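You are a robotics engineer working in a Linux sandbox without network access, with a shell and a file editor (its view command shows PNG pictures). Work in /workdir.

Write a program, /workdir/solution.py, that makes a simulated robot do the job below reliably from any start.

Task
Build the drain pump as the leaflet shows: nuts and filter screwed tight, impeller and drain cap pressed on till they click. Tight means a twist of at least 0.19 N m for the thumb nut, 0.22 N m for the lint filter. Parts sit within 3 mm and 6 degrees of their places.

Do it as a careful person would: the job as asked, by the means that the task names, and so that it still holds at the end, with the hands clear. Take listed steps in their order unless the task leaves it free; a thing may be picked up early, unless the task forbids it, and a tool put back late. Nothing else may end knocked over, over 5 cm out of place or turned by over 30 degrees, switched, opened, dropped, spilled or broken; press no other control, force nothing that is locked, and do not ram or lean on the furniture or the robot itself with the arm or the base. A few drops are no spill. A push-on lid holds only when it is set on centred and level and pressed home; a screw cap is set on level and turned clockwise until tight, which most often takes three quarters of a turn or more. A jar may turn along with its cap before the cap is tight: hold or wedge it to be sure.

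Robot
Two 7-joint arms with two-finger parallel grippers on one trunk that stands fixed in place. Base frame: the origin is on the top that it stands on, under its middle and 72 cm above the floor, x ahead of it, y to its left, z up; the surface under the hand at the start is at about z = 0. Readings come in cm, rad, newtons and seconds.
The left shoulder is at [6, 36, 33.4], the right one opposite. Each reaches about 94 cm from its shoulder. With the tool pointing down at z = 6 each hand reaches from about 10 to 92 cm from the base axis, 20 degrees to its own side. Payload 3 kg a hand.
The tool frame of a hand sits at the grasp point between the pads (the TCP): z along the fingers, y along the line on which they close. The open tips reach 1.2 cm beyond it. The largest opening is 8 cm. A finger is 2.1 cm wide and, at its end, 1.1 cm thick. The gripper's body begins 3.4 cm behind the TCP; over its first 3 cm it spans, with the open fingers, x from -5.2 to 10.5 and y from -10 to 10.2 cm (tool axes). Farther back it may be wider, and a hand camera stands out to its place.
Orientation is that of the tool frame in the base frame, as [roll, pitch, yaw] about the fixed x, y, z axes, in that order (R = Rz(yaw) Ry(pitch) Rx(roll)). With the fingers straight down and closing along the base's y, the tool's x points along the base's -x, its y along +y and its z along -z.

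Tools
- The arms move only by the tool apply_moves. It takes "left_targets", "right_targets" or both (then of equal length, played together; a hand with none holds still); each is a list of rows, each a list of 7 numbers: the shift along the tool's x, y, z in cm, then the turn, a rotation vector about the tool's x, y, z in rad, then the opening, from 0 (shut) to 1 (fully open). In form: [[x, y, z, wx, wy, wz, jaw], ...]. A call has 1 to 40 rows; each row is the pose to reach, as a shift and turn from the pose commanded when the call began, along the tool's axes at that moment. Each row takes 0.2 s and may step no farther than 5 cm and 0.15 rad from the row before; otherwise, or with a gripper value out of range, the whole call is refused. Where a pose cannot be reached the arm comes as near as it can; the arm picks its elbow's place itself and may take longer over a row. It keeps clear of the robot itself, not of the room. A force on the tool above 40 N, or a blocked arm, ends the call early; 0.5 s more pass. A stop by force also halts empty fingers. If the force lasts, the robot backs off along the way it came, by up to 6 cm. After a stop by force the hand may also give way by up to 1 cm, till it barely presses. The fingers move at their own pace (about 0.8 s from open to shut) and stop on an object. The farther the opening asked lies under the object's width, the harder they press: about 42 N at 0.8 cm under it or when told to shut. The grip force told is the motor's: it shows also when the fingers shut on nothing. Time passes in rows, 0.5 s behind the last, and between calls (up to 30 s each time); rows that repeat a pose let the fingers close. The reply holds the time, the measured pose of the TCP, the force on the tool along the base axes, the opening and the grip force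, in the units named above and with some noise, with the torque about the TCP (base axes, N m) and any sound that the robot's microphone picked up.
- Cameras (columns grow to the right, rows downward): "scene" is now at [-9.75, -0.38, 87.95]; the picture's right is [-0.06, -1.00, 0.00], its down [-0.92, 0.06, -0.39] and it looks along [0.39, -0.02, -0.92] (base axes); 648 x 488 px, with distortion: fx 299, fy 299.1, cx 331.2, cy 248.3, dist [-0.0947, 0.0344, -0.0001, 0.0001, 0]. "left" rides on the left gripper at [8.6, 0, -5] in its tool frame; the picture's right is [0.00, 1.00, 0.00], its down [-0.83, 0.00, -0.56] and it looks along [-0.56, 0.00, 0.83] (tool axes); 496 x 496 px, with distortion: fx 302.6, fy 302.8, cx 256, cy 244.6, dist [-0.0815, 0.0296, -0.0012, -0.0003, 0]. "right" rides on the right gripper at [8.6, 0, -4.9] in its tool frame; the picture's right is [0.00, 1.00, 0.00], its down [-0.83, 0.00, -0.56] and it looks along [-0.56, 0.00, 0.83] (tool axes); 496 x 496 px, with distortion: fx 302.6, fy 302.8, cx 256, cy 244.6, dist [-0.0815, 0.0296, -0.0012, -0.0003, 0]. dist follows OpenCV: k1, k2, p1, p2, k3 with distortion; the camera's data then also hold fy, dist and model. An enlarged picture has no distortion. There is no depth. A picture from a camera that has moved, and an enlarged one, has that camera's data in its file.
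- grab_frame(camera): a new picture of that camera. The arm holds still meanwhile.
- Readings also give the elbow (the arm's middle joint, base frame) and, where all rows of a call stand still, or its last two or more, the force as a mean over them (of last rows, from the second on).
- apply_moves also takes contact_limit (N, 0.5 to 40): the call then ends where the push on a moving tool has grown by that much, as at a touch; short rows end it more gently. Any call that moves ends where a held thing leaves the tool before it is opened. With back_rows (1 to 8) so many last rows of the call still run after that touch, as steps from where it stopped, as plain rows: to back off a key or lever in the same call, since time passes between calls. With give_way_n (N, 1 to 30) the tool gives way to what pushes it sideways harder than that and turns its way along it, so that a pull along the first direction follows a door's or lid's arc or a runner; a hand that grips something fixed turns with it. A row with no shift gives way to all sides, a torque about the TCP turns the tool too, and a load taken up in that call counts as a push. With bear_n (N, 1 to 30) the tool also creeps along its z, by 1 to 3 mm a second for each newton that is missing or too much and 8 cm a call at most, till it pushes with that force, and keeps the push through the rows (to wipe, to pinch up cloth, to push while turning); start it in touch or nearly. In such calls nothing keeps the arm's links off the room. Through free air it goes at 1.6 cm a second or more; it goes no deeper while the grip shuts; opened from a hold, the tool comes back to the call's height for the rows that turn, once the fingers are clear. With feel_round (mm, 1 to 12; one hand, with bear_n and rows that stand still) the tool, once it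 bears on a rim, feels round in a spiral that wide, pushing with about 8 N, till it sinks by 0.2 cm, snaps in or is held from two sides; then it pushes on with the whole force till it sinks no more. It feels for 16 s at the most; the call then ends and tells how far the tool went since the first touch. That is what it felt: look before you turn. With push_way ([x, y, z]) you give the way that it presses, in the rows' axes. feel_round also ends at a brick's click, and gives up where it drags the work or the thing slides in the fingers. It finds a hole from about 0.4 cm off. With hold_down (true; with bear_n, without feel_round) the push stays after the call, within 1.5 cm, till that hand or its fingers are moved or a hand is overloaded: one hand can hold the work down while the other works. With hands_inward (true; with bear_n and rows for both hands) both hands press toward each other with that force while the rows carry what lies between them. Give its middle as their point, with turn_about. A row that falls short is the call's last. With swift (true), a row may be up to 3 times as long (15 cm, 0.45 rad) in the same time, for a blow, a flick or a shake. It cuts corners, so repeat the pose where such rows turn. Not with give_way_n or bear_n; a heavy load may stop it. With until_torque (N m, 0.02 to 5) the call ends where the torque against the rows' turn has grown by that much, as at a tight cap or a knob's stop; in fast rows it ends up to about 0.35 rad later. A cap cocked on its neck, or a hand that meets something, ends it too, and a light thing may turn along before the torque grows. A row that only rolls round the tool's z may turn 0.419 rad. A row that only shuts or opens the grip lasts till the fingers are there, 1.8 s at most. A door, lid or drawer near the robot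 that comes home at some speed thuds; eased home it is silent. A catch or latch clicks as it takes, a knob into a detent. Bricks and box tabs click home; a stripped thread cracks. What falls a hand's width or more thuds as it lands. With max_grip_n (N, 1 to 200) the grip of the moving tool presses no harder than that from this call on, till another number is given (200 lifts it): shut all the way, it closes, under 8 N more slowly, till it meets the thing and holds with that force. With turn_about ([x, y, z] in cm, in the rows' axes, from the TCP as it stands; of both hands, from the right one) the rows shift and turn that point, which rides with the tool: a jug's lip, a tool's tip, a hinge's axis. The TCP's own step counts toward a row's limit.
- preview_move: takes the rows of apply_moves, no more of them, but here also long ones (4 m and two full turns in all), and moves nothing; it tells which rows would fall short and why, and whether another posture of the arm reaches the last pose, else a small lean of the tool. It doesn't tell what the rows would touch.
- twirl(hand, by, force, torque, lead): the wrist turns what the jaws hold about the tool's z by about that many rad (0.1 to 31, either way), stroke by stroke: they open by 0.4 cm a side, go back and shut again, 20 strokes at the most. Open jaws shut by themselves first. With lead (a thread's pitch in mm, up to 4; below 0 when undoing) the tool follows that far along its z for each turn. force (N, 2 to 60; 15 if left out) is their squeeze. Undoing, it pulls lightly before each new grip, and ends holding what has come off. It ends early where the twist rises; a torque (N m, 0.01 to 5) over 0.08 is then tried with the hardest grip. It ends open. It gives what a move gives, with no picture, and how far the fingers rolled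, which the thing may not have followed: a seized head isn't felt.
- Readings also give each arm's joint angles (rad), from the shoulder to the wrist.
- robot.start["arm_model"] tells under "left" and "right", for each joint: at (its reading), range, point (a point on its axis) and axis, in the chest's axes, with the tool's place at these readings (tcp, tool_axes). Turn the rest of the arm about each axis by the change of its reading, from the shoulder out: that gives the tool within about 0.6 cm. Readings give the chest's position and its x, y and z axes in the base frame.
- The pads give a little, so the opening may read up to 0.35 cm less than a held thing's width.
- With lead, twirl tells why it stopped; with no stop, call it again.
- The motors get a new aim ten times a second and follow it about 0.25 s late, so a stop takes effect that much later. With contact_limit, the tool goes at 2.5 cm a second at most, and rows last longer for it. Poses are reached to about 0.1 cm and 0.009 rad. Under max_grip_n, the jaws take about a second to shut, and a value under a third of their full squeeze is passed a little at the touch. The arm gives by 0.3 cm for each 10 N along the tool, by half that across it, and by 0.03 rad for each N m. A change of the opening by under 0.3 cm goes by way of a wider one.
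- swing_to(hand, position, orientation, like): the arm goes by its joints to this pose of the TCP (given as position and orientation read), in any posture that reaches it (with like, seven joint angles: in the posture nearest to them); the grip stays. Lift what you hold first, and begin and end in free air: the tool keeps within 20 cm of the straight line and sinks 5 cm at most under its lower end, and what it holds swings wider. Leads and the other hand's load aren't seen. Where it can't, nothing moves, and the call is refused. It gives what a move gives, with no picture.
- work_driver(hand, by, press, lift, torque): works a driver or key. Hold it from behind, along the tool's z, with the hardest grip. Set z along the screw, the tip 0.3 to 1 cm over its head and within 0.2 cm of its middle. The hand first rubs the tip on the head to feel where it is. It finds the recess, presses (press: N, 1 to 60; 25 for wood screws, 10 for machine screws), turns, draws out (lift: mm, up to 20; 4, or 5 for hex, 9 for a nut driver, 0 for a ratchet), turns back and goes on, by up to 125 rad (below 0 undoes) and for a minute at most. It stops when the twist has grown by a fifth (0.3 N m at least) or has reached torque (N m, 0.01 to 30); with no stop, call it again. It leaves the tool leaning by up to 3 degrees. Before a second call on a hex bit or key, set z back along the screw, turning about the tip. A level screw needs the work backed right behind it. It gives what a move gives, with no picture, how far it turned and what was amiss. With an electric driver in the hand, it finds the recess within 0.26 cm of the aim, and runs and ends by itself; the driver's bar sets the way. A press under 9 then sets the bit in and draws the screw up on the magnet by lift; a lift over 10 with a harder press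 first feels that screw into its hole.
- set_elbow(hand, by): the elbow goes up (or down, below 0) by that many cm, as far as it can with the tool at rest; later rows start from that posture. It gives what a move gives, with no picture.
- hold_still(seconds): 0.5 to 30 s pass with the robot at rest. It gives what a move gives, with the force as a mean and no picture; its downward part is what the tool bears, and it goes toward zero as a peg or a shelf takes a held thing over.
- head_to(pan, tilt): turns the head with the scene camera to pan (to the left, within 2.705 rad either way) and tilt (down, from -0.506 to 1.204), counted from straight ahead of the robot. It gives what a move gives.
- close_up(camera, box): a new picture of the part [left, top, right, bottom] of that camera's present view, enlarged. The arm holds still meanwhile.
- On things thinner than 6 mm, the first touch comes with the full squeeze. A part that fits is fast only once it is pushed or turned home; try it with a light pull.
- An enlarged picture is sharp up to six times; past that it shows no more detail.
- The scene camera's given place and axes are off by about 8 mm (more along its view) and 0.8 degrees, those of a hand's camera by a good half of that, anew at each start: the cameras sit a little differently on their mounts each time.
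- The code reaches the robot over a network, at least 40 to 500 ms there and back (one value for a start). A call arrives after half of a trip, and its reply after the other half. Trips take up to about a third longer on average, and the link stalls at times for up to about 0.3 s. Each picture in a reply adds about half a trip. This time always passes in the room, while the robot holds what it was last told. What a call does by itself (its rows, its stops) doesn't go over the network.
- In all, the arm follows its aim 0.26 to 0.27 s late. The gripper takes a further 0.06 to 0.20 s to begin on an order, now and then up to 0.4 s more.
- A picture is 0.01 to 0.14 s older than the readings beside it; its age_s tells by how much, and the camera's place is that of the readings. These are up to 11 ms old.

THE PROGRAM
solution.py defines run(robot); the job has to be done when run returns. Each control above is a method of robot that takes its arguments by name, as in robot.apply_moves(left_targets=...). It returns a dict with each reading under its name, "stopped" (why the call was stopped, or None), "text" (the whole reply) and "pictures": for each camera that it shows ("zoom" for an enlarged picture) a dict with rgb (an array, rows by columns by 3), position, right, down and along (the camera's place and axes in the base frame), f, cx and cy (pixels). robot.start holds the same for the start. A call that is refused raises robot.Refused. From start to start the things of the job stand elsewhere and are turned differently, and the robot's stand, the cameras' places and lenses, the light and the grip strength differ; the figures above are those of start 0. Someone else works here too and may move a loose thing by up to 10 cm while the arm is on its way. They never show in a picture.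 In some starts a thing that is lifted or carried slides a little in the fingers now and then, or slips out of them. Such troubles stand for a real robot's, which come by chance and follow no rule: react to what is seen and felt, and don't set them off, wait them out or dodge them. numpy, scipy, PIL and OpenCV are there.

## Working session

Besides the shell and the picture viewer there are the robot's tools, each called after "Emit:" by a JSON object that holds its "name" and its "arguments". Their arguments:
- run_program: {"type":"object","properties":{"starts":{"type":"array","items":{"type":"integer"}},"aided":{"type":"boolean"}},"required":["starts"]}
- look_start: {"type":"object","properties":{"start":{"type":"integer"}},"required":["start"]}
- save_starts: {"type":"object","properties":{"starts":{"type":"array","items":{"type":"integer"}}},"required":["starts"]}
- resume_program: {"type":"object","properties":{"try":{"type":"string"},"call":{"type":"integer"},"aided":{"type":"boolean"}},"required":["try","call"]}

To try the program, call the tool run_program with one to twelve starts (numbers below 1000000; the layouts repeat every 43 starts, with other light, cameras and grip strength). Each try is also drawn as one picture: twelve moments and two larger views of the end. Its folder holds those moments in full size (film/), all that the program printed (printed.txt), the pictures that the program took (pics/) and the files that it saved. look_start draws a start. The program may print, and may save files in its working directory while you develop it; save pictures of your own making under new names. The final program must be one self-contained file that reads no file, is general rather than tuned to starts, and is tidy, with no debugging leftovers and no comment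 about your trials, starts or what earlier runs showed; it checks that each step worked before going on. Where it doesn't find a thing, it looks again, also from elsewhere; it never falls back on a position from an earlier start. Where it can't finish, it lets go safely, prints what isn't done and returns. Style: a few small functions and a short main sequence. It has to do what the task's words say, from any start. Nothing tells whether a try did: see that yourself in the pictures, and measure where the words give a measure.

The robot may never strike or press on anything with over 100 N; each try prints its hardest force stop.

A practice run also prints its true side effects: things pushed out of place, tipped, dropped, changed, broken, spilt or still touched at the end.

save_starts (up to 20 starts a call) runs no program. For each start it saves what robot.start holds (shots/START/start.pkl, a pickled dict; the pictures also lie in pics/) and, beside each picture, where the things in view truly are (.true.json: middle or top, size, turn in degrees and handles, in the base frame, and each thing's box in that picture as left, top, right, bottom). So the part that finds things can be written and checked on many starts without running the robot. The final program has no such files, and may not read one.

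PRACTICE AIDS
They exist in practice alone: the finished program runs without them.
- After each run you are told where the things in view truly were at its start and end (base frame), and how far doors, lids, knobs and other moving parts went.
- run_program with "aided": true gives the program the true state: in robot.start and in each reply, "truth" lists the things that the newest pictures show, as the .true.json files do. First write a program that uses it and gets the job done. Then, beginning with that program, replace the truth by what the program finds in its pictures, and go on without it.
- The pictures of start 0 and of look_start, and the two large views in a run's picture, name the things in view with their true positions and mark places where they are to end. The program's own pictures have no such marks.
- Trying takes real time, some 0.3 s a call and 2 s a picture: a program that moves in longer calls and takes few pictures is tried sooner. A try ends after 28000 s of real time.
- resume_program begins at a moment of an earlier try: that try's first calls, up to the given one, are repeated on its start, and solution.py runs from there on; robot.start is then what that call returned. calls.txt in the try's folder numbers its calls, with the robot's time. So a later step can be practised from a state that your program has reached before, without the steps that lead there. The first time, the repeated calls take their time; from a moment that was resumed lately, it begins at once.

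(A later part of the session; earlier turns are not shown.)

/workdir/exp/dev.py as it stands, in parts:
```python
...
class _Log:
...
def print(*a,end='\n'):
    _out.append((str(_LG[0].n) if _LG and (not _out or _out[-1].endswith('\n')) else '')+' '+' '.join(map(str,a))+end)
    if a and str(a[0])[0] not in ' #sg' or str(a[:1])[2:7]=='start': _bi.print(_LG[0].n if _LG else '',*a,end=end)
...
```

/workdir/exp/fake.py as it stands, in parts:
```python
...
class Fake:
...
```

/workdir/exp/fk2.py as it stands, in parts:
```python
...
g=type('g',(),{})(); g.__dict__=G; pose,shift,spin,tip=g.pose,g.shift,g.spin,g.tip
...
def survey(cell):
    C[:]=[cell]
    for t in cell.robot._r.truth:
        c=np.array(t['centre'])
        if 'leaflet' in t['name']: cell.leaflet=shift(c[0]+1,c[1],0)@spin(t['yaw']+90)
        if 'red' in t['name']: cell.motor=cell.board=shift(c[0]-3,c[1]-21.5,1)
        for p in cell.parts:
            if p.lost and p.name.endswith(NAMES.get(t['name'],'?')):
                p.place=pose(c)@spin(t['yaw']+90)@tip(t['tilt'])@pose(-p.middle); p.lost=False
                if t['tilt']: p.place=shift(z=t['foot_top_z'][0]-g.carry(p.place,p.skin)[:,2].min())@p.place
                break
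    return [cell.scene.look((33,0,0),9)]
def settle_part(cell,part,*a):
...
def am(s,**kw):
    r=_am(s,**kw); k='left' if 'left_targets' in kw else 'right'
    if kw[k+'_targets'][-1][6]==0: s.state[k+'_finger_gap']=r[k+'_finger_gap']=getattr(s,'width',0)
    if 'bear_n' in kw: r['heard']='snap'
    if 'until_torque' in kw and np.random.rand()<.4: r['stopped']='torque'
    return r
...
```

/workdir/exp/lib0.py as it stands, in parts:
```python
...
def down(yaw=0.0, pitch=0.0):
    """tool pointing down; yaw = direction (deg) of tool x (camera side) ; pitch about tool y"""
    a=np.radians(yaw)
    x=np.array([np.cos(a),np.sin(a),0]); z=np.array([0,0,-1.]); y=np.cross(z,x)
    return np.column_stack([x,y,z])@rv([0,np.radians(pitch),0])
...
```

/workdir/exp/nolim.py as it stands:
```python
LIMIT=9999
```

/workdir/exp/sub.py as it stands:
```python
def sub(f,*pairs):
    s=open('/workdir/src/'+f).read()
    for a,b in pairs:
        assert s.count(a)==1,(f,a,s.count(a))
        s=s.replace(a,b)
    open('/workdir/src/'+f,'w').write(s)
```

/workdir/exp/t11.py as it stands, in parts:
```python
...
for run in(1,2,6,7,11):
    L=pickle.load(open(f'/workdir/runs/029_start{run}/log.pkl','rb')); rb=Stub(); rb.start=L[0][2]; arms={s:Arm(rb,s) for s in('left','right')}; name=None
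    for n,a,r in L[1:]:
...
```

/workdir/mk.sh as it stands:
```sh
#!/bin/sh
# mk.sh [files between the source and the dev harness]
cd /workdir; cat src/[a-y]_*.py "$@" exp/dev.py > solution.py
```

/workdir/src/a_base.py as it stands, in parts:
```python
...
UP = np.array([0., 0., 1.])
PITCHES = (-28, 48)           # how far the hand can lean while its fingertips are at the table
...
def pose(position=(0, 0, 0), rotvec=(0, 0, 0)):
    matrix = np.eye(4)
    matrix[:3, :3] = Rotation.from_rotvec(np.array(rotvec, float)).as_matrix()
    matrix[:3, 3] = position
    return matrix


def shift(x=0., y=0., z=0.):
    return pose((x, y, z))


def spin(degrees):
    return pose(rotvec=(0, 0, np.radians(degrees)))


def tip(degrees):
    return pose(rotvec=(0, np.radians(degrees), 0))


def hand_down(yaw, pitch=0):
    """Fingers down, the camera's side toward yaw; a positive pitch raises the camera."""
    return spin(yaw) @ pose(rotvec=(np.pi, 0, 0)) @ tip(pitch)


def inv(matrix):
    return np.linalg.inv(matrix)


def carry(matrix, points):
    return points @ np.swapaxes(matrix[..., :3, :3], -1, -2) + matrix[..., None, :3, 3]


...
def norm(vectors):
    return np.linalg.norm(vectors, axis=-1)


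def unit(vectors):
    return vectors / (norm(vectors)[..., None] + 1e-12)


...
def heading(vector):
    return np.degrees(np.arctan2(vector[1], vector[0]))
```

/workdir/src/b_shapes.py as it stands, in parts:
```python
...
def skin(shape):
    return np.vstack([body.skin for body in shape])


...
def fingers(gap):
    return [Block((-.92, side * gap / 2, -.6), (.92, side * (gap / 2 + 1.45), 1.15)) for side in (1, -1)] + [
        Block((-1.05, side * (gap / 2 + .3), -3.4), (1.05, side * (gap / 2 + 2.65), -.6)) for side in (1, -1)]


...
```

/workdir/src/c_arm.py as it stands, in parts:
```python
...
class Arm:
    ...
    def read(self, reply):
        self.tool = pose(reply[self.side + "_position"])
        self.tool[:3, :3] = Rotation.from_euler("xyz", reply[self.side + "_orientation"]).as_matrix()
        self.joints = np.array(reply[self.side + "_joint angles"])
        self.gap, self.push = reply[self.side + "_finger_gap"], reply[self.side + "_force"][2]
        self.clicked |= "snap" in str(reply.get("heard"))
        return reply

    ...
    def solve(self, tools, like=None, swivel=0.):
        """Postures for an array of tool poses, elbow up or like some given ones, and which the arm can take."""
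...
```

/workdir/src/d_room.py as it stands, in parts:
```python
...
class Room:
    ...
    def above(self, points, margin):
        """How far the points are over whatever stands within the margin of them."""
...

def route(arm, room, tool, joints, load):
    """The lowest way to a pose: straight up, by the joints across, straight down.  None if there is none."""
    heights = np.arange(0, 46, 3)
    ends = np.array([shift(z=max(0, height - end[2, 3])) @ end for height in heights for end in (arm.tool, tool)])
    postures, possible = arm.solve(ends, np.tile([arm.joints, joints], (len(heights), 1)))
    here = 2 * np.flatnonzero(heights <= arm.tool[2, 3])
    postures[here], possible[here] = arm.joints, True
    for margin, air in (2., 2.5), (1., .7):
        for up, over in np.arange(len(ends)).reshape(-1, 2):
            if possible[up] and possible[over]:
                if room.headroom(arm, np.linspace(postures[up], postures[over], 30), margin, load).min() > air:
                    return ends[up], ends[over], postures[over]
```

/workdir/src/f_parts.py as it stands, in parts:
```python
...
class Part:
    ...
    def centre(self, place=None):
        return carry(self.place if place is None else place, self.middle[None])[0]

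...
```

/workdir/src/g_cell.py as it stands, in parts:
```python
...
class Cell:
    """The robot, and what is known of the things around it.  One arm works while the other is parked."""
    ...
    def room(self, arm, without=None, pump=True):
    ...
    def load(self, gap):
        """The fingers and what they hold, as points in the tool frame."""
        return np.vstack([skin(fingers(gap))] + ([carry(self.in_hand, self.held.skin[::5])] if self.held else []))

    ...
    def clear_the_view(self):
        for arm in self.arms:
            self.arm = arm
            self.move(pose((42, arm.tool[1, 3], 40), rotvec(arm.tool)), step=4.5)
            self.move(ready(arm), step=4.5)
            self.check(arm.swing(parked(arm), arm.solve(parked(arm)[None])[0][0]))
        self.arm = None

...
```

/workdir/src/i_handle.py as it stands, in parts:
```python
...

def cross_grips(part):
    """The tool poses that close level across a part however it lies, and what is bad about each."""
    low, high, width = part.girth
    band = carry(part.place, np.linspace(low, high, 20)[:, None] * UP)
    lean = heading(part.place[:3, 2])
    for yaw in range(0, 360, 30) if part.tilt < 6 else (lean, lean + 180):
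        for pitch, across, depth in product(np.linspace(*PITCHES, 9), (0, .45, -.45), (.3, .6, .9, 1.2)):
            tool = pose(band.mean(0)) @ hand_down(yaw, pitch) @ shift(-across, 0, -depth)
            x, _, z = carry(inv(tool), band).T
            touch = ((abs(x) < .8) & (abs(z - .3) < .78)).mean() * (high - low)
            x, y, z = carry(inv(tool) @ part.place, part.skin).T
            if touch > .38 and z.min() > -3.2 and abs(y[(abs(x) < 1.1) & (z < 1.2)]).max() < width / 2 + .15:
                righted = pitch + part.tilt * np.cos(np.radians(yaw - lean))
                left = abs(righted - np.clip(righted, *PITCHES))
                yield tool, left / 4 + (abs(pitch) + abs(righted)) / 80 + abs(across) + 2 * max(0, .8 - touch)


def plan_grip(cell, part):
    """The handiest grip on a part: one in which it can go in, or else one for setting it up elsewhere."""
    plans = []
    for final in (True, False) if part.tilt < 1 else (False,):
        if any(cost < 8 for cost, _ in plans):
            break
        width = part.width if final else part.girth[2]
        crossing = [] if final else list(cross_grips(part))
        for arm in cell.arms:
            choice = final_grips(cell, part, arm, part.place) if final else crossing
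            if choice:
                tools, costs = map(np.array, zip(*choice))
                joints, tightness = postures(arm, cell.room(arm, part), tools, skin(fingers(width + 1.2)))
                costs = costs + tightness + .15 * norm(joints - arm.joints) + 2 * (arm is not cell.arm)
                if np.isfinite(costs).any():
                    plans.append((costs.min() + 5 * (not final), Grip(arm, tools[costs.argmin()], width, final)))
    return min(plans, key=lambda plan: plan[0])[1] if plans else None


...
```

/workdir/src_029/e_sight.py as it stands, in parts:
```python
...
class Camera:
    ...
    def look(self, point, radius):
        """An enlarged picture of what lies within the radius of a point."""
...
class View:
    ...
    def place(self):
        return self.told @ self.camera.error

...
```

```bash
cd /workdir && python3 - <<'E'
exec(open('exp/sub.py').read())
s=open('src/d_room.py').read()
a=s.index('def route')
s=s[:a]+'''def raised(arm, tool, height, slant):
    """A pose higher up than another; near the other arm's shoulder it slants away from that."""
    rise, away = max(0, height - tool[2, 3]), tool[:2, 3] - (6, -36 * arm.outward)
    return shift(*unit(away) * np.clip(30 - norm(away), 0, slant * rise), rise) @ tool


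def route(arm, room, tool, joints, load):
    """The lowest way to a pose: straight up, by the joints across, straight down.  None if there is none."""
    def clear(start, end, margin, air=None):
        headroom = room.headroom(arm, np.linspace(start, end, 30 if air else 8), margin, load)
        return headroom.min() > (air or min(0, headroom[0] - .5))

    ends = np.array([[raised(arm, end, height, slant) for end in (arm.tool, tool)]
                     for height, slant in product(range(0, 46, 3), (0, .4, .9))])
    ends = ends[np.sort(np.unique(ends, axis=0, return_index=True)[1])]
    postures, possible = arm.solve(ends.reshape(-1, 4, 4), np.tile([arm.joints, joints], (len(ends), 1)))
    postures, possible = postures.reshape(-1, 2, 7), possible.reshape(-1, 2)
    here = ends[:, 0, 2, 3] == arm.tool[2, 3]
    postures[here, 0], possible[here, 0] = arm.joints, True
    for margin, air in (2., 2.5), (1., .7):
        for way, (up, over) in zip(ends[possible.all(1)], postures[possible.all(1)]):
            if clear(up, over, margin, air) and clear(arm.joints, up, .25) and clear(joints, over, .25):
                return *way, over
'''
open('src/d_room.py','w').write(s)
E
python3 - <<'E'
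import json
for n in (0,3,4,8,9,12,13,14,17,18,19):
    d=json.load(open(f'/workdir/shots/{n}/pics/000_scene.true.json')); d=d if isinstance(d,list) else d['things']
    red=[t for t in d if 'red' in t['name']][0]['centre']; o=(red[0]-3,red[1]-21.5)
    for t in d:
        if t.get('tilt') and 'leaf' not in t['name'] and 'door' not in t['name']: print(n,t['name'],'rel',round(t['centre'][0]-o[0],1),round(t['centre'][1]-o[1],1),t['centre'][2],'tilt',t['tilt'],'yaw',t.get('yaw'),t.get('foot_top_z'))
E
```

```text
0 shaft seal rel -11.3 -10.1 1.0 tilt 36 yaw -148.0 [-0.2, 2.2]
0 impeller rel -11.5 -3.7 1.6 tilt 23 yaw -77.0 [-0.2, 3.4]
0 drain cap rel 16.5 -1.4 0.9 tilt 90 yaw 94.0 [-0.2, 1.9]
3 lint filter rel -1.9 -36.2 2.8 tilt 75 yaw -13.0 [-1.2, 6.8]
4 brass bearing rel -11.6 -6.4 1.2 tilt 37 yaw 164.0 [-0.5, 2.8]
4 impeller rel -11.5 20.3 1.6 tilt 23 yaw 64.0 [-0.3, 3.5]
8 lint filter rel 18.6 -33.5 2.8 tilt 75 yaw 21.0 [-2.1, 7.7]
9 thumb nut rel -17.8 -9.3 1.3 tilt 90 yaw 17.0 [-0.3, 2.8]
12 brass bearing rel -12.1 20.4 1.4 tilt 90 yaw 87.0 [-0.4, 3.1]
13 brass bearing rel 2.5 32.1 1.0 tilt 12 yaw 70.0 [-0.2, 2.1]
13 lint filter rel -15.4 1.7 2.8 tilt 75 yaw 100.0 [-1.4, 7.0]
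14 shaft seal rel 15.0 0.4 1.1 tilt 51 yaw 28.0 [-0.2, 2.5]
17 thumb nut rel -17.1 -14.6 1.3 tilt 90 yaw 60.0 [0.0, 2.5]
18 impeller rel -12.3 4.0 1.5 tilt 17 yaw 93.0 [0.0, 2.9]
19 brass bearing rel 14.6 32.2 1.0 tilt 12 yaw 104.0 [-0.2, 2.1]
19 thumb nut rel -16.0 -28.5 1.2 tilt 180 yaw 13.0 [0.0, 2.4]
19 lint filter rel 8.8 -35.6 2.8 tilt 75 yaw 175.0 [-2.1, 7.7]
19 drain cap rel -14.4 -12.6 1.0 tilt 180 yaw 134.0 [0.0, 2.0]
```

```bash
cd /workdir && python3 - <<'E'
exec(open('exp/sub.py').read())
s=open('src/i_handle.py').read()
a=s.index('def cross_grips'); b=s.index('def plan_grip')
s=s[:a]+'''def cross_grips(part, room):
    """The tool poses that close level across a part however it lies, and what is bad about each."""
    low, high, width = part.girth
    band, lean = carry(part.place, np.linspace(low, high, 20)[:, None] * UP), heading(part.place[:3, 2])
    offsets = np.array([shift(-across, 0, -depth) for across in np.arange(-.6, .7, .2) for depth in np.arange(0, 1.5, .1)])
    pads, body = skin(fingers(width + 1.2)), carry(part.place, part.skin[::3])
    for yaw, pitch in product(range(0, 360, 15) if part.tilt < 6 else (lean, lean + 180), np.linspace(*PITCHES, 9)):
        tools = pose(band.mean(0)) @ hand_down(yaw, pitch) @ offsets
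        x, _, z = carry(inv(tools), band).T
        touch = ((abs(x) < .8) & (abs(z - .3) < .78)).mean(0) * (high - low)
        x, y, z = carry(inv(tools), body).T
        fitting = (touch > .2) & (z.min(0) > -3.2) & ((abs(y) * (abs(x) < 1.1) * (z < 1.2)).max(0) < width / 2 + .15)
        righted = pitch + part.tilt * np.cos(np.radians(yaw - lean))
        left = abs(righted - np.clip(righted, *PITCHES))
        costs = left / 4 + (abs(pitch) + abs(righted)) / 80 + abs(offsets[:, 0, 3]) + 4 * (min(high - low, .9) - touch).clip(0)
        for margin in .25, .5:
            fitting[fitting] = room.above(carry(tools[fitting], pads), margin).min(1) > .04
            if fitting.any():
                yield tools[fitting][costs[fitting].argmin()], costs[fitting].min()


'''+s[b:]
s=s.replace("list(cross_grips(part))","list(cross_grips(part, cell.room(cell.arms[0], part)))")
open('src/i_handle.py','w').write(s)
import pickle,glob,numpy as np
for d in sorted(glob.glob('runs/029*')):
    L=pickle.load(open(d+'/log.pkl','rb')); S=[a[2] for n,a,r in L if n=='note' and a[0]=='state'][0]
    print(d,S['board'][:3,3].round(2),np.degrees(S['board'][1,0]).round(2),S['motor'][:3,3].round(2),np.degrees(S['motor'][1,0]).round(2),S['leaflet'][:3,3].round(1))
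E
cat > exp/lean.py <<'E'
"""synthetic leaning / lying parts: is there a grip?"""
import sys; A=sys.argv[1:]; sys.argv=['x']; exec(open('/workdir/exp/fk2.py').read())
import time
f=Fake('1'); cell=g.Cell(g._Log(f)); cell.clear_the_view(); survey(cell)
for p in cell.parts: p.lost=True
def lean(part,tilt,edge,y):
    # axis tilts toward the outside (tilt>0) or toward the board (tilt<0)
    R=tip(tilt); pts=g.carry(R,part.skin); z=-pts[:,2].min(); low=pts[pts[:,2]+z<1]; x=-low[:,0].min()
    E={'near':shift(-10.5,y)@spin(180),'far':shift(14.5,y),'left':shift(y,31)@spin(90)}[edge]
    return cell.board@shift(z=-1)@E@shift(x,0,z)@R
for part in cell.parts:
    if part.name in('right nut','red seal','housing'): continue
    if A and part.name not in A: continue
    part.lost=False
    for edge,y in (('near',-5),('far',0)):
        out=[]
        for tilt in (0,12,25,38,52,65,78,90,180,-25,-50,-75,-90):
            part.place=lean(part,tilt,edge,y); t=time.time(); grip=g.plan_grip(cell,part)
            if grip:
                ih=g.inv(grip.tool)@part.place; ax=ih[:3,2]; w=np.degrees(np.arctan2(ax[0],-ax[2])); left=abs(w-np.clip(w,*g.PITCHES))
                out.append('%d:%s'%(tilt,'F' if grip.final else '%d'%left))
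            else: out.append('%d:--'%tilt)
        print('%-11s %-5s'%(part.name,edge),' '.join(out),'%.1fs'%(time.time()-t),flush=True)
    part.lost=True
E
./mk.sh exp/nolim.py; (OMP_NUM_THREADS=1 python3 exp/lean.py rotor bearing 'shaft seal' impeller > /tmp/a.txt 2>&1 &  OMP_NUM_THREADS=1 python3 exp/lean.py 'left nut' 'green seal' filter 'drain cap' > /tmp/b.txt 2>&1; wait); grep -v '!! row' /tmp/a.txt /tmp/b.txt -h | cut -c1-250
```

```text
runs/029_start1 [30.59 12.2   1.03] -0.78 [30.61 11.97  1.03] -0.6 [61.7  1.5  0. ]
runs/029_start11 [30.49  2.17  0.99] 0.06 [30.56  1.98  0.99] 0.07 [62. -1. -0.]
runs/029_start14 [30.63  2.23  1.01] -0.38 [30.65  2.06  1.01] -0.37 [62.4 -4.7  0.1]
runs/029_start16 [30.52 12.03  1.04] -0.31 [30.52 11.88  1.04] -0.02 [61.9 19.6  0. ]
runs/029_start2 [30.46  7.15  1.02] -0.66 [30.48  6.96  1.01] -0.65 [61.5  0.6  0. ]
runs/029_start5 [30.42  2.27  1.  ] -0.44 [30.48  2.15  1.  ] -0.39 [62.2 -2.   0. ]
runs/029_start6 [30.5  -2.8   0.99] -0.07 [30.53 -2.99  0.99] -0.06 [60.5  0.6  0. ]
runs/029_start7 [25.44 -2.89  0.98] 0.1 [25.48 -3.05  0.98] 0.0 [57.3 -0.4  0. ]
rotor       near  0:F 12:-- 25:0 38:0 52:0 65:8 78:21 90:33 180:123 -25:0 -50:12 -75:27 -90:23 0.9s
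rotor       far   0:F 12:-- 25:0 38:9 52:14 65:27 78:40 90:51 180:132 -25:0 -50:12 -75:27 -90:23 0.6s
bearing     near  0:F 12:0 25:0 38:0 52:4 65:8 78:21 90:33 180:123 -25:0 -50:2 -75:37 -90:51 0.5s
bearing     far   0:0 12:0 25:0 38:0 52:14 65:27 78:40 90:51 180:142 -25:0 -50:2 -75:27 -90:42 0.5s
shaft seal  near  0:0 12:0 25:0 38:0 52:0 65:0 78:1 90:23 180:123 -25:0 -50:2 -75:37 -90:51 0.6s
shaft seal  far   0:0 12:0 25:0 38:0 52:14 65:27 78:40 90:51 180:142 -25:0 -50:2 -75:37 -90:51 0.5s
impeller    near  0:0 12:0 25:0 38:0 52:0 65:0 78:1 90:13 180:123 -25:0 -50:2 -75:37 -90:51 1.4s
impeller    far   0:0 12:0 25:0 38:0 52:4 65:17 78:40 90:51 180:142 -25:0 -50:0 -75:27 -90:42 0.5s
left nut    near  0:F 12:0 25:0 38:0 52:0 65:8 78:21 90:33 180:123 -25:0 -50:12 -75:37 -90:51 0.8s
left nut    far   0:0 12:0 25:0 38:0 52:14 65:27 78:40 90:51 180:142 -25:0 -50:2 -75:27 -90:51 1.0s
green seal  near  0:F 12:0 25:0 38:0 52:0 65:0 78:1 90:13 180:151 -25:0 -50:2 -75:27 -90:51 1.2s
green seal  far   0:F 12:0 25:0 38:0 52:4 65:17 78:30 90:42 180:151 -25:0 -50:0 -75:27 -90:42 0.9s
filter      near  0:F 12:0 25:0 38:0 52:0 65:8 78:21 90:13 180:123 -25:0 -50:12 -75:27 -90:33 0.5s
filter      far   0:F 12:0 25:0 38:0 52:14 65:36 78:49 90:51 180:142 -25:0 -50:2 -75:27 -90:33 1.0s
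drain cap   near  0:0 12:0 25:0 38:0 52:0 65:8 78:11 90:33 180:113 -25:0 -50:12 -75:27 -90:42 0.8s
drain cap   far   0:0 12:0 25:0 38:0 52:14 65:27 78:40 90:51 180:142 -25:0 -50:2 -75:27 -90:42 0.5s
```

```bash
cd /workdir && python3 - <<'E'
exec(open('exp/sub.py').read())
sub('i_handle.py',("    offsets = np.array([shift(-across, 0, -depth) for across in np.arange(-.6, .7, .2) for depth in np.arange(0, 1.5, .1)])",
"    offsets = np.array([shift(-across, 0, -depth) for across in np.linspace(-.6, .6, 7)\n                        for depth in np.linspace(0, 1 + (high - low) / 2, 16)])"))
s=open('exp/fk2.py').read()
s=s.replace("""    return [cell.scene.look((33,0,0),9)]""","""    for p in cell.parts:
        if not p.lost and 1<p.tilt<60:
            c=p.centre(); r=c-cell.motor[:3,3]; az=180 if r[0]<-10.5 else 0 if r[0]>14.8 and abs(r[1])<31 else 90*np.sign(r[1])
            p.place=pose(c)@spin(az)@tip(p.tilt)@pose(-p.middle)
        if not p.lost and p.tilt>1: p.place=shift(z=-g.carry(p.place,p.skin)[:,2].min())@p.place
    return [cell.scene.look((33,0,0),9)]""")
s=s.replace("    if 'until_torque' in kw and","    r[k+'_moment']=[0,0,1]\n    if 'until_torque' in kw and")
open('exp/fk2.py','w').write(s)
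E
./mk.sh exp/nolim.py; (OMP_NUM_THREADS=1 python3 exp/fk2.py 14 0 4 18 > /tmp/a.txt 2>&1 &  OMP_NUM_THREADS=1 python3 exp/fk2.py 16 10 12  > /tmp/b.txt 2>&1; wait); grep -v '!! row' /tmp/a.txt /tmp/b.txt -h | cut -c1-250 | uniq -f1 -c
```

```text
      1 layout 14
      1 116 Trying again: the right arm is hemmed in
      1 407 calls 407 clock 471.77064333922095 real 63 cpu 48
      1   relays ['[50.   36.    0.51] 4 -0.10', '[ 34.  -16.    4.6] 0 -0.10']
      1 layout 0
      3 108 Trying again: the right arm is hemmed in
      1 440 calls 440 clock 516.6955660469291 real 75 cpu 97
      1   relays ['[46.   28.    0.46] 0 -0.10', '[46.   28.    0.95] 0 -0.10', '[ 32.  -14.    2.2] 0 -0.10', '[ 34.   -16.     2.32] 43 -0.10']
      1 layout 4
      2 66 Trying again: the right arm finds no way there
      1 302 Trying again: the left arm is hemmed in
      1 431 calls 431 clock 516.1212443873299 real 37 cpu 130
      1   relays ['[ 44.   -44.     0.94] 0 -0.10', '[24.   16.    1.95] 0 -0.10', '[30.  12.   2.2] 0 -0.10']
      1 layout 18
      4 263 Trying again: the left arm finds no way there
      1 450 calls 450 clock 527.6576419141219 real 133 cpu 234
      1   relays ['[ 46.   -36.     1.18] 0 -0.10', '[ 34.  -16.    2.2] 0 -0.10', '[ 36. -16.   2.] 0 -0.10']
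      1 layout 16
      1 129 line 1458, in install
      1     pick_up(cell, part)
      1     ~~~~~~~^^^^^^^^^^^^
      1   File "solution.py", line 1232, in pick_up
      1     grip = approach(cell, part)
      1   File "solution.py", line 1154, in approach
      1     grip = plan_grip(cell, part) or make_room(cell, part)
      1                                     ~~~~~~~~~^^^^^^^^^^^^
      1   File "solution.py", line 1144, in make_room
      1     set_up(cell, other, away_from=part)
      1     ~~~~~~^^^^^^^^^^^^^^^^^^^^^^^^^^^^^
      1 TypeError: set_up() got an unexpected keyword argument 'away_from'
      1 
      1 129 calls 129 clock 167.7542816848907 real 34 cpu 28
      1   relays ['[ 44.  -24.    0.8] 0 -0.10']
      1 layout 10
      1 207 Trying again: the left arm is hemmed in
      8 252 Trying again: there is no room for the fingers at the left nut
      1 334 FAILED the left nut cannot be fitted
      1 334 FAILED search right nut
      1 339 Not done: the right arm finds no way there
      1 342 calls 342 clock 425.02796103500793 real 245 cpu 204
      1   relays ['[24.    0.    1.95] 0 -0.10', '[ 36.   -36.     5.06] 0 -0.10']
      1 layout 12
      8 78 Trying again: there is no room for the fingers at the bearing
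      1 141 FAILED the bearing cannot be fitted
      8 205 Trying again: the right arm is hemmed in
      1 212 FAILED the impeller cannot be fitted
      8 212 Trying again: the right arm is hemmed in
      1 226 FAILED the red seal cannot be fitted
      6 226 Trying again: the right arm is hemmed in
      1 413 calls 413 clock 494.29790787437815 real 120 cpu 306
      1   relays ['[50.   32.    0.45] 0 -0.10']
```

```bash
cd /workdir && wc -l src/*.py && cat mk.sh && cat src/a_base.py src/b_shapes.py src/c_arm.py
```

```text
   77 src/a_base.py
  168 src/b_shapes.py
  108 src/c_arm.py
   64 src/d_room.py
  186 src/e_sight.py
   69 src/f_parts.py
  130 src/g_cell.py
  224 src/h_find.py
  221 src/i_handle.py
  186 src/j_fit.py
   58 src/k_main.py
 1491 total
#!/bin/sh
# mk.sh [files between the source and the dev harness]
cd /workdir; cat src/[a-y]_*.py "$@" exp/dev.py > solution.py
"""Builds the drain pump as its leaflet shows.  Lengths are in cm, poses are 4 x 4 matrices."""
from contextlib import contextmanager
from copy import copy
from dataclasses import dataclass
from itertools import product

import cv2
import numpy as np
from scipy import ndimage, optimize
from scipy.spatial.transform import Rotation

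UP = np.array([0., 0., 1.])
PITCHES = (-28, 48)           # how far the hand can lean while its fingertips are at the table
NUT_TWIST, FILTER_TWIST = .26, .3         # N m, safely over the 0.19 and 0.22 that count as tight


class Trouble(Exception):
    """A step did not work out."""


class Missing(Exception):
    """A part cannot be found at all."""


# ---------------------------------------------------------------- poses

def pose(position=(0, 0, 0), rotvec=(0, 0, 0)):
    matrix = np.eye(4)
    matrix[:3, :3] = Rotation.from_rotvec(np.array(rotvec, float)).as_matrix()
    matrix[:3, 3] = position
    return matrix


def shift(x=0., y=0., z=0.):
    return pose((x, y, z))


def spin(degrees):
    return pose(rotvec=(0, 0, np.radians(degrees)))


def tip(degrees):
    return pose(rotvec=(0, np.radians(degrees), 0))


def hand_down(yaw, pitch=0):
    """Fingers down, the camera's side toward yaw; a positive pitch raises the camera."""
    return spin(yaw) @ pose(rotvec=(np.pi, 0, 0)) @ tip(pitch)


def inv(matrix):
    return np.linalg.inv(matrix)


def carry(matrix, points):
    return points @ np.swapaxes(matrix[..., :3, :3], -1, -2) + matrix[..., None, :3, 3]


def rotvec(matrix):
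    return Rotation.from_matrix(matrix[..., :3, :3]).as_rotvec()


def norm(vectors):
    return np.linalg.norm(vectors, axis=-1)


def unit(vectors):
    return vectors / (norm(vectors)[..., None] + 1e-12)


def angle(a, b):
    return np.degrees(np.arccos(np.clip(unit(np.asarray(a)) @ unit(np.asarray(b)), -1, 1)))


def heading(vector):
    return np.degrees(np.arctan2(vector[1], vector[0]))


# ---------------------------------------------------------------- shapes

class Body:
    """What all solids have: a place, a box around them, and points on their skin."""

    def moved(self, matrix):
        body = copy(self)
        body.place, body.skin = matrix @ self.place, carry(matrix, self.skin)
        return body

    def crossing(self, points, eye):
        """The rays from the points to the eye, and where they enter and leave the box."""
        local = carry(inv(self.place), np.vstack([points, eye]))
        start, way = local[:-1], unit(local[-1] - local[:-1]) + 1e-9
        ends = (self.low + .015 - start) / way, (self.high - .015 - start) / way
        return start, way, np.minimum(*ends).max(1).clip(.05), np.maximum(*ends).min(1).clip(None, norm(eye - points))


class Turned(Body):
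    """A body of revolution, given by its closed outline of (radius, height) corners."""
    GRAIN = .01

    def __init__(self, outline, place=np.eye(4), smooth=()):
        self.outline, self.place = np.array(outline, float), place
        (radius, top), foot = self.outline.max(0), self.outline[:, 1].min()
        self.low, self.high = np.array([-radius, -radius, foot]), np.array([radius, radius, top])
        self.corner = np.array([0, foot]) - 3 * self.GRAIN
        cells = np.round((self.outline - self.corner) / self.GRAIN).astype(np.int32)
        section = cv2.fillPoly(np.zeros(cells.max(0)[::-1] + 4, np.uint8), [cells], 1)
        section[:, :3] = section[:, 3:4]
        self.section = cv2.erode(section, np.ones((5, 5))) > 0
        self.sides = list(zip(self.outline, np.roll(self.outline, -1, 0)))
        rims = [(index, self.circle(*corner)) for index, corner in enumerate(self.outline) if corner[0] > 0]
        self.rims = np.vstack([rim for _, rim in rims])
        corners = np.concatenate([[index] * len(rim) for index, rim in rims])
        normals = (np.roll(self.outline, -1, 0) - self.outline)[:, ::-1] * (1, -1)
        self.faces = normals[[corners - 1, corners]]
        self.sharp = ~np.isin(corners, smooth)
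        self.skin = carry(place, np.vstack([self.circle(*corner)[:, 0] for a, b in self.sides
                                            for corner in np.linspace(a, b, int(norm(b - a) / .3) + 2)]))

    @staticmethod
    def circle(radius, height):
        around = np.linspace(0, 2 * np.pi, int(12 + 16 * radius), endpoint=False)
        cos, sin, flat = np.cos(around), np.sin(around), 0 * around
        return np.stack([np.c_[radius * cos, radius * sin, flat + height], np.c_[-sin, cos, flat]], 1)

    def edges(self, eye):
        """Points and directions of the rims, and of the flanks as seen from the eye."""
        x, y, z = carry(inv(self.place), eye[None])[0]
        sight = (x, y, z) - self.rims[:, 0]
        facing = (self.faces * np.c_[(sight[:, :2] * unit(self.rims[:, 0, :2])).sum(1), sight[:, 2]]).sum(2)
        found = [self.rims[self.sharp | (facing.prod(0) < 0)]]
        for (r0, z0), (r1, z1) in self.sides:
            if z1 - z0 > .25 and r0 > 0:
                grazing = (r0 + (r1 - r0) * (z - z0) / (z1 - z0)) / (np.hypot(x, y) + 1e-6)
                for side in (1, -1) if abs(grazing) < 1 else ():
                    around = np.arctan2(y, x) + side * np.arccos(grazing)
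                    ends = [(r * np.cos(around), r * np.sin(around), h) for r, h in ((r0, z0), (r1, z1))]
                    found.append(line(*np.array(ends)))
        return placed(self.place, np.vstack(found))

    def hides(self, points, eye):
        start, way, enter, leave = self.crossing(points, eye)
        hit = leave > enter
        along = enter[hit, None] + (leave - enter)[hit, None] * np.linspace(0, 1, 26) ** 1.5
        x, y, z = start[hit].T[..., None] + way[hit].T[..., None] * along
        hit[hit] = lookup(self.section, (z - self.corner[1]) / self.GRAIN, (np.hypot(x, y) - self.corner[0]) / self.GRAIN).any(1)
        return hit


class Block(Body):
    """A box between two corners."""

    def __init__(self, low, high, place=np.eye(4), step=.3):
        self.low, self.high, self.place = np.minimum(low, high), np.maximum(low, high), place
        corners = np.stack(np.meshgrid(*zip(self.low, self.high)), -1).reshape(-1, 3)
        self.lines = np.vstack([line(a, b) for a in corners for b in corners if (a < b).sum() == 1 > (a > b).sum()])
        ticks = [np.linspace(a, b, int((b - a) / step) + 2) for a, b in zip(self.low, self.high)]
        grid = np.stack(np.meshgrid(*ticks), -1).reshape(-1, 3)
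        self.skin = carry(place, grid[((grid == self.low) | (grid == self.high)).any(1)])

    def edges(self, eye):
        return placed(self.place, self.lines)

    def hides(self, points, eye):
        _, _, enter, leave = self.crossing(points, eye)
        return leave > enter


def line(start, end):
    count = int(min(norm(end - start) / .3, 24)) + 1
    points = start + (end - start) * ((np.arange(count) + .5) / count)[:, None]
    return np.stack([points, np.tile(unit(end - start), (count, 1))], 1)


def placed(matrix, edges):
    return np.stack([carry(matrix, edges[:, 0]), edges[:, 1] @ matrix[:3, :3].T], 1)


def lookup(table, row, column):
    return table[np.clip(row + .5, 0, len(table) - 1).astype(int), np.clip(column + .5, 0, table.shape[1] - 1).astype(int)]


def skin(shape):
    return np.vstack([body.skin for body in shape])


def moved(shape, matrix):
    return [body.moved(matrix) for body in shape]


def ball(centre, radius):
    heights = np.linspace(-1, 1, 400)
    around, girth = 2.4 * np.arange(400), np.sqrt(1 - heights ** 2)
    return centre + radius * np.c_[girth * np.cos(around), girth * np.sin(around), heights]


def pipe(azimuth, height, radius, length):
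    return Turned([(radius - .22, 2.4), (radius, 2.4), (radius, length - .5), (radius + .1, length - .5),
                   (radius, length), (radius - .22, length)], shift(z=height) @ spin(azimuth) @ tip(90), (0, 1, 2))


def washer(bore, radius, height, bevel=.08):
    return [Turned([(bore + bevel, 0), (radius - bevel, 0), (radius, bevel), (radius, height - bevel), (radius - bevel, height),
                    (bore + bevel, height), (bore, height - bevel), (bore, bevel)], smooth=range(8))]


def fingers(gap):
    return [Block((-.92, side * gap / 2, -.6), (.92, side * (gap / 2 + 1.45), 1.15)) for side in (1, -1)] + [
        Block((-1.05, side * (gap / 2 + .3), -3.4), (1.05, side * (gap / 2 + 2.65), -.6)) for side in (1, -1)]


# Each shape has its z along its axis and its origin in the middle of its foot.
ROD, NIPPLE = 4.6, np.array([-3.31, -3.31, 3.35])
MOTOR = [Turned([(1.045, 3), (1.5, 3), (1.5, 5.4), (3.1, 5.4), (3.1, 6.2), (2.25, 6.2), (2.25, 6.95), (2.1, 7.1),
                 (1.85, 7.1), (1.85, 6.2), (1.16, 6.2), (1.045, 6.08)], smooth=(0, 1, 2, 3)),
         Block((-4.8, -8, 0), (7.2, 8, 1))] + [
    Turned([(0, 6.2), (.3, 6.2), (.3, 15.2), (.2, 15.32), (0, 15.32)], shift(y=y), (1,)) for y in (ROD, -ROD)]
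COILS = [Block((2.8, -4.4, 1), (6.6, 4.4, 6)), Block((-2.4, -2.8, 1), (2.8, 2.8, 5.4)), Block((-.9, -5.4, 5.4), (.9, 5.4, 6.15))]
BOARD = [Block((-10.5, -31, -1), (14.5, 31, 0), step=.24)]
RAILS = [Block((x - 3.25, y + side - .3, 0), (x + 3.25, y + side + .3, .8), step=.2)
         for x, y in ((3, 21.5), (10.4, 25)) for side in (1.1, -1.1)]
CUP = [Turned([(1.05, 0), (1.5, 0), (1.5, 1), (1.05, 1)], shift(9.1, 12.45))]
LEAFLET = [Block((0, -21, 0), (.1, 21, 28.2), shift(-9.65) @ tip(20), .24)]
ROTOR = [Turned([(0, 0), (.81, 0), (.96, .15), (.96, 3.2), (.4, 3.2), (.4, 6.88), (.3, 6.98), (0, 6.98)])]
BEARING = [Turned([(.55, 0), (.89, 0), (.99, .1), (.99, .6), (1.4, .6), (1.4, 1.6), (.44, 1.6), (.44, .13)])]
SEAL = [Turned([(.53, 0), (1.02, 0), (1.1, .08), (1.1, .83), (1.02, .91), (.53, .91), (.445, .83), (.445, .08)])]
IMPELLER = [Turned([(.5, 0), (1.9, 0), (1.9, .2), (.85, .25), (.85, 1.6), (.6, 1.9), (0, 1.9), (0, 1.5), (.4, 1.5), (.4, .1)],
                   smooth=(3, 4, 8))] + [Block((.85, -.1, .2), (1.87, .1, 1.3), spin(a)) for a in (0, 90, 180, 270)]
RINGS = RED_RING, GREEN_RING = washer(2.33, 2.9, .4), washer(2.45, 2.9, .4)
HOUSING = [Turned([(2.3, 0), (2.9, 0), (2.9, 7.5), (2.25, 7.5), (2.25, 7.97), (2.1, 8.12), (2.1, 7.1), (2.3, 7.1)], smooth=(4, 7)),
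           pipe(132, 4.03, 1.45, 5.66), pipe(9.6, 2.38, 1.05, 5.25),
           Turned([(0, -1.4), (.48, -1.4), (.48, -.25), (.7, -.25), (.7, 0), (.48, 0), (.48, .9), (.38, 1), (0, 1)],
                  pose(NIPPLE), (1,))] + [
    body for side in (1, -1) for body in (Block((-1, side * 2.7, 6.7), (1, side * 5.6, 7.48)),
                                          Turned([(.38, 7.49), (.39, 7.5)], shift(y=side * ROD), (1,)))]
NUT = [Turned([(.34, 0), (.74, 0), (.74, 1.2), (1.21, 1.2), (1.21, 2.4), (.34, 2.4)])]
FILTER = [Turned([(0, 0), (1.85, 0), (1.85, 3.69), (2.9, 3.69), (2.9, 4.6), (2.75, 4.75), (0, 4.75)]),
          Block((-2.18, -.62, 4.75), (2.18, .62, 7.19))]
CAP = [Turned([(.53, 0), (.89, 0), (.89, 1.7), (.72, 2), (0, 2), (0, 1.5), (.5, 1.5)], smooth=(2, 6))]

# The right hand without its fingers, in the tool frame; the left one is its mirror image.
HAND = np.vstack([ball((0, 5.45, -7.95), 5.65), ball((0, -5.4, -8.25), 5.25)] + [Block(*corners, step=.9).skin for corners in (
    ((-3.15, -10.2, -10), (3.15, 10.2, -3.4)), ((-5.2, -1.6, -8.5), (-3, 1.6, -4.5)), ((3, -.7, -10), (8.5, .7, -7.4)))] + [
    Block((-1.15, -1.15, -2.45), (1.15, 1.15, 0), shift(8.6, 0, -5) @ tip(-34), .9).skin])


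# ---------------------------------------------------------------- arms

class Arm:
    """One arm: its readings, its kinematics and its moves."""

    def __init__(self, robot, side):
        self.robot, self.side = robot, side
        model = robot.start["arm_model"][side]
        chest = np.array(robot.start["chest position"])
        self.rest, self.limits = np.array(model["at"]), np.array(model["range"])
        self.pivots, self.axes = np.array(model["point"]) + chest, unit(np.array(model["axis"]))
        self.screws = np.zeros((7, 4, 4))
        self.screws[:, :3, :3] = np.cross(np.eye(3), self.axes[:, None])
        self.screws[:, :3, 3] = np.cross(self.pivots, self.axes)
        self.rest_tool = pose(model["tcp"] + chest, rotvec(np.array(model["tool_axes"]).T))
        self.outward = 1 if side == "left" else -1
        self.opening, self.clicked = 8., False
        self.shunned = []         # tool poses that it has tried in vain
        self.read(robot.start)

    def read(self, reply):
        self.tool = pose(reply[self.side + "_position"])
        self.tool[:3, :3] = Rotation.from_euler("xyz", reply[self.side + "_orientation"]).as_matrix()
        self.joints = np.array(reply[self.side + "_joint angles"])
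        self.gap, self.push = reply[self.side + "_finger_gap"], reply[self.side + "_force"][2]
        self.clicked |= "snap" in str(reply.get("heard"))
        return reply

    def chain(self, joints):
        """Tool poses, pivots and axes for an array of postures."""
        frame, frames = np.eye(4), []
        for screw, turn in zip(self.screws, (joints - self.rest).T[..., None, None]):
            frame = frame @ (np.eye(4) + np.sin(turn) * screw + (1 - np.cos(turn)) * (screw @ screw))
            frames.append(frame)
        frames = np.stack(frames, 1)
        axes = frames[..., :3, :3] @ self.axes[..., None]
        return frame @ self.rest_tool, carry(frames, self.pivots[:, None])[:, :, 0], axes[..., 0]

    def links(self):
        """Points along the middle of the arm, from its foot to its tool."""
        corners = np.vstack([self.pivots[0] * (1, 1, 0), self.chain(self.joints[None])[1][0], self.tool[:3, 3]])
        return np.vstack(np.linspace(corners[:-1], corners[1:], 8))

    def solve(self, tools, like=None, swivel=0.):
        """Postures for an array of tool poses, elbow up or like some given ones, and which the arm can take."""
        joints = np.zeros((len(tools), 7)) + ([0, .2, swivel, 2, 0, 1.1, -.8] if like is None else like)
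        if like is None:
            away = tools[:, :3, 3] - 20 * tools[:, :3, 2] - self.pivots[0]
            joints[:, 0] = np.arctan2(away[:, 1], away[:, 0]) * self.axes[0, 2] - swivel
            joints[:, 6] += (rotvec(tools @ inv(self.chain(joints)[0])) * self.chain(joints)[2][:, 6]).sum(1)
        wanted, stiffness = joints.copy(), np.array([0, 0, 8, 0, 4, 0, 0])
        for ease in np.r_[[1.] * 10, .1, .01, .001, .001]:
            now, pivots, axes = self.chain(joints)
            error = np.c_[tools[:, :3, 3] - now[:, :3, 3], 30 * rotvec(tools @ inv(now))]
            slope = np.concatenate([np.cross(axes, now[:, None, :3, 3] - pivots), 30 * axes], 2)
            pull = slope @ error[..., None] + (ease * stiffness * (wanted - joints))[..., None]
            step = np.linalg.solve(slope @ slope.transpose(0, 2, 1) + np.diag(1 + ease * stiffness), pull)[..., 0]
            joints += np.clip(step, -.4, .4)
        low, high = self.limits.T + np.outer([1, -1], [.08] * 6 + [.2 if like is None else .03])
        if like is None:
            joints[:, 6] = (joints[:, 6] - low[6]) % (2 * np.pi) + low[6]
        return joints, ((joints > low) & (joints < high)).all(1) & (joints[:, 3] > .65) & (norm(error) < .3)

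    def swing(self, tool, joints):
        """Goes by the joints, in pieces that are short enough to keep to the planned way."""
        postures = np.linspace(self.joints, joints, int(abs(joints - self.joints)[:4].max()) + 2)[1:]
        for goal, posture in zip([*self.chain(postures)[0][:-1], tool], postures):
            try:
                reply = self.read(self.robot.swing_to(
                    hand=self.side, position=goal[:3, 3].tolist(), like=posture.tolist(),
                    orientation=Rotation.from_matrix(goal[:3, :3]).as_euler("xyz").tolist()))
            except self.robot.Refused:
                reply = self.go(goal)
            if reply["stopped"]:
                break
        return reply

    def go(self, tool, step=3., hold=0, opening=None, **options):
        """A straight move of the tool, from where it is measured to be."""
        self.opening = self.opening if opening is None else min(opening, 8)
        way = inv(self.tool) @ tool
        way = np.r_[way[:3, 3], rotvec(way)]
        count = int(max(norm(way[:3]) / step, norm(way[3:]) / .12)) + 1
        parts = np.minimum(np.arange(1, count + hold + 1) / count, 1)[:40]
        return self.play(np.outer(parts, way).tolist(), **options)

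    def play(self, rows, **options):
        return self.read(self.robot.apply_moves(**{self.side + "_targets": [[*row, self.opening / 8] for row in rows]}, **options))

    def bear(self, force, rows=3, **options):
        """Presses straight down with a force."""
        return self.play([[0] * 6] * rows, bear_n=force, push_way=(-self.tool[2, :3]).tolist(), **options)

    def roll(self, turn, step, **options):
        """Turns the tool about its own axis, clockwise as seen from the wrist."""
        turns = np.linspace(0, turn, int(abs(turn) / step) + 2)[1:41]
        return self.play([[0] * 5 + [float(part)] for part in turns], **options)

    def roll_left(self):
        """How far the wrist can still turn clockwise."""
        sense = np.sign(self.axes[6] @ self.rest_tool[:3, 2])
        return ((self.limits[6] - self.joints[6]) * sense).max() - .3

    def ease(self):
        """Takes back what is left of a push."""
        if self.push > 2:
            self.go(shift(z=.04 * self.push) @ self.tool)
```

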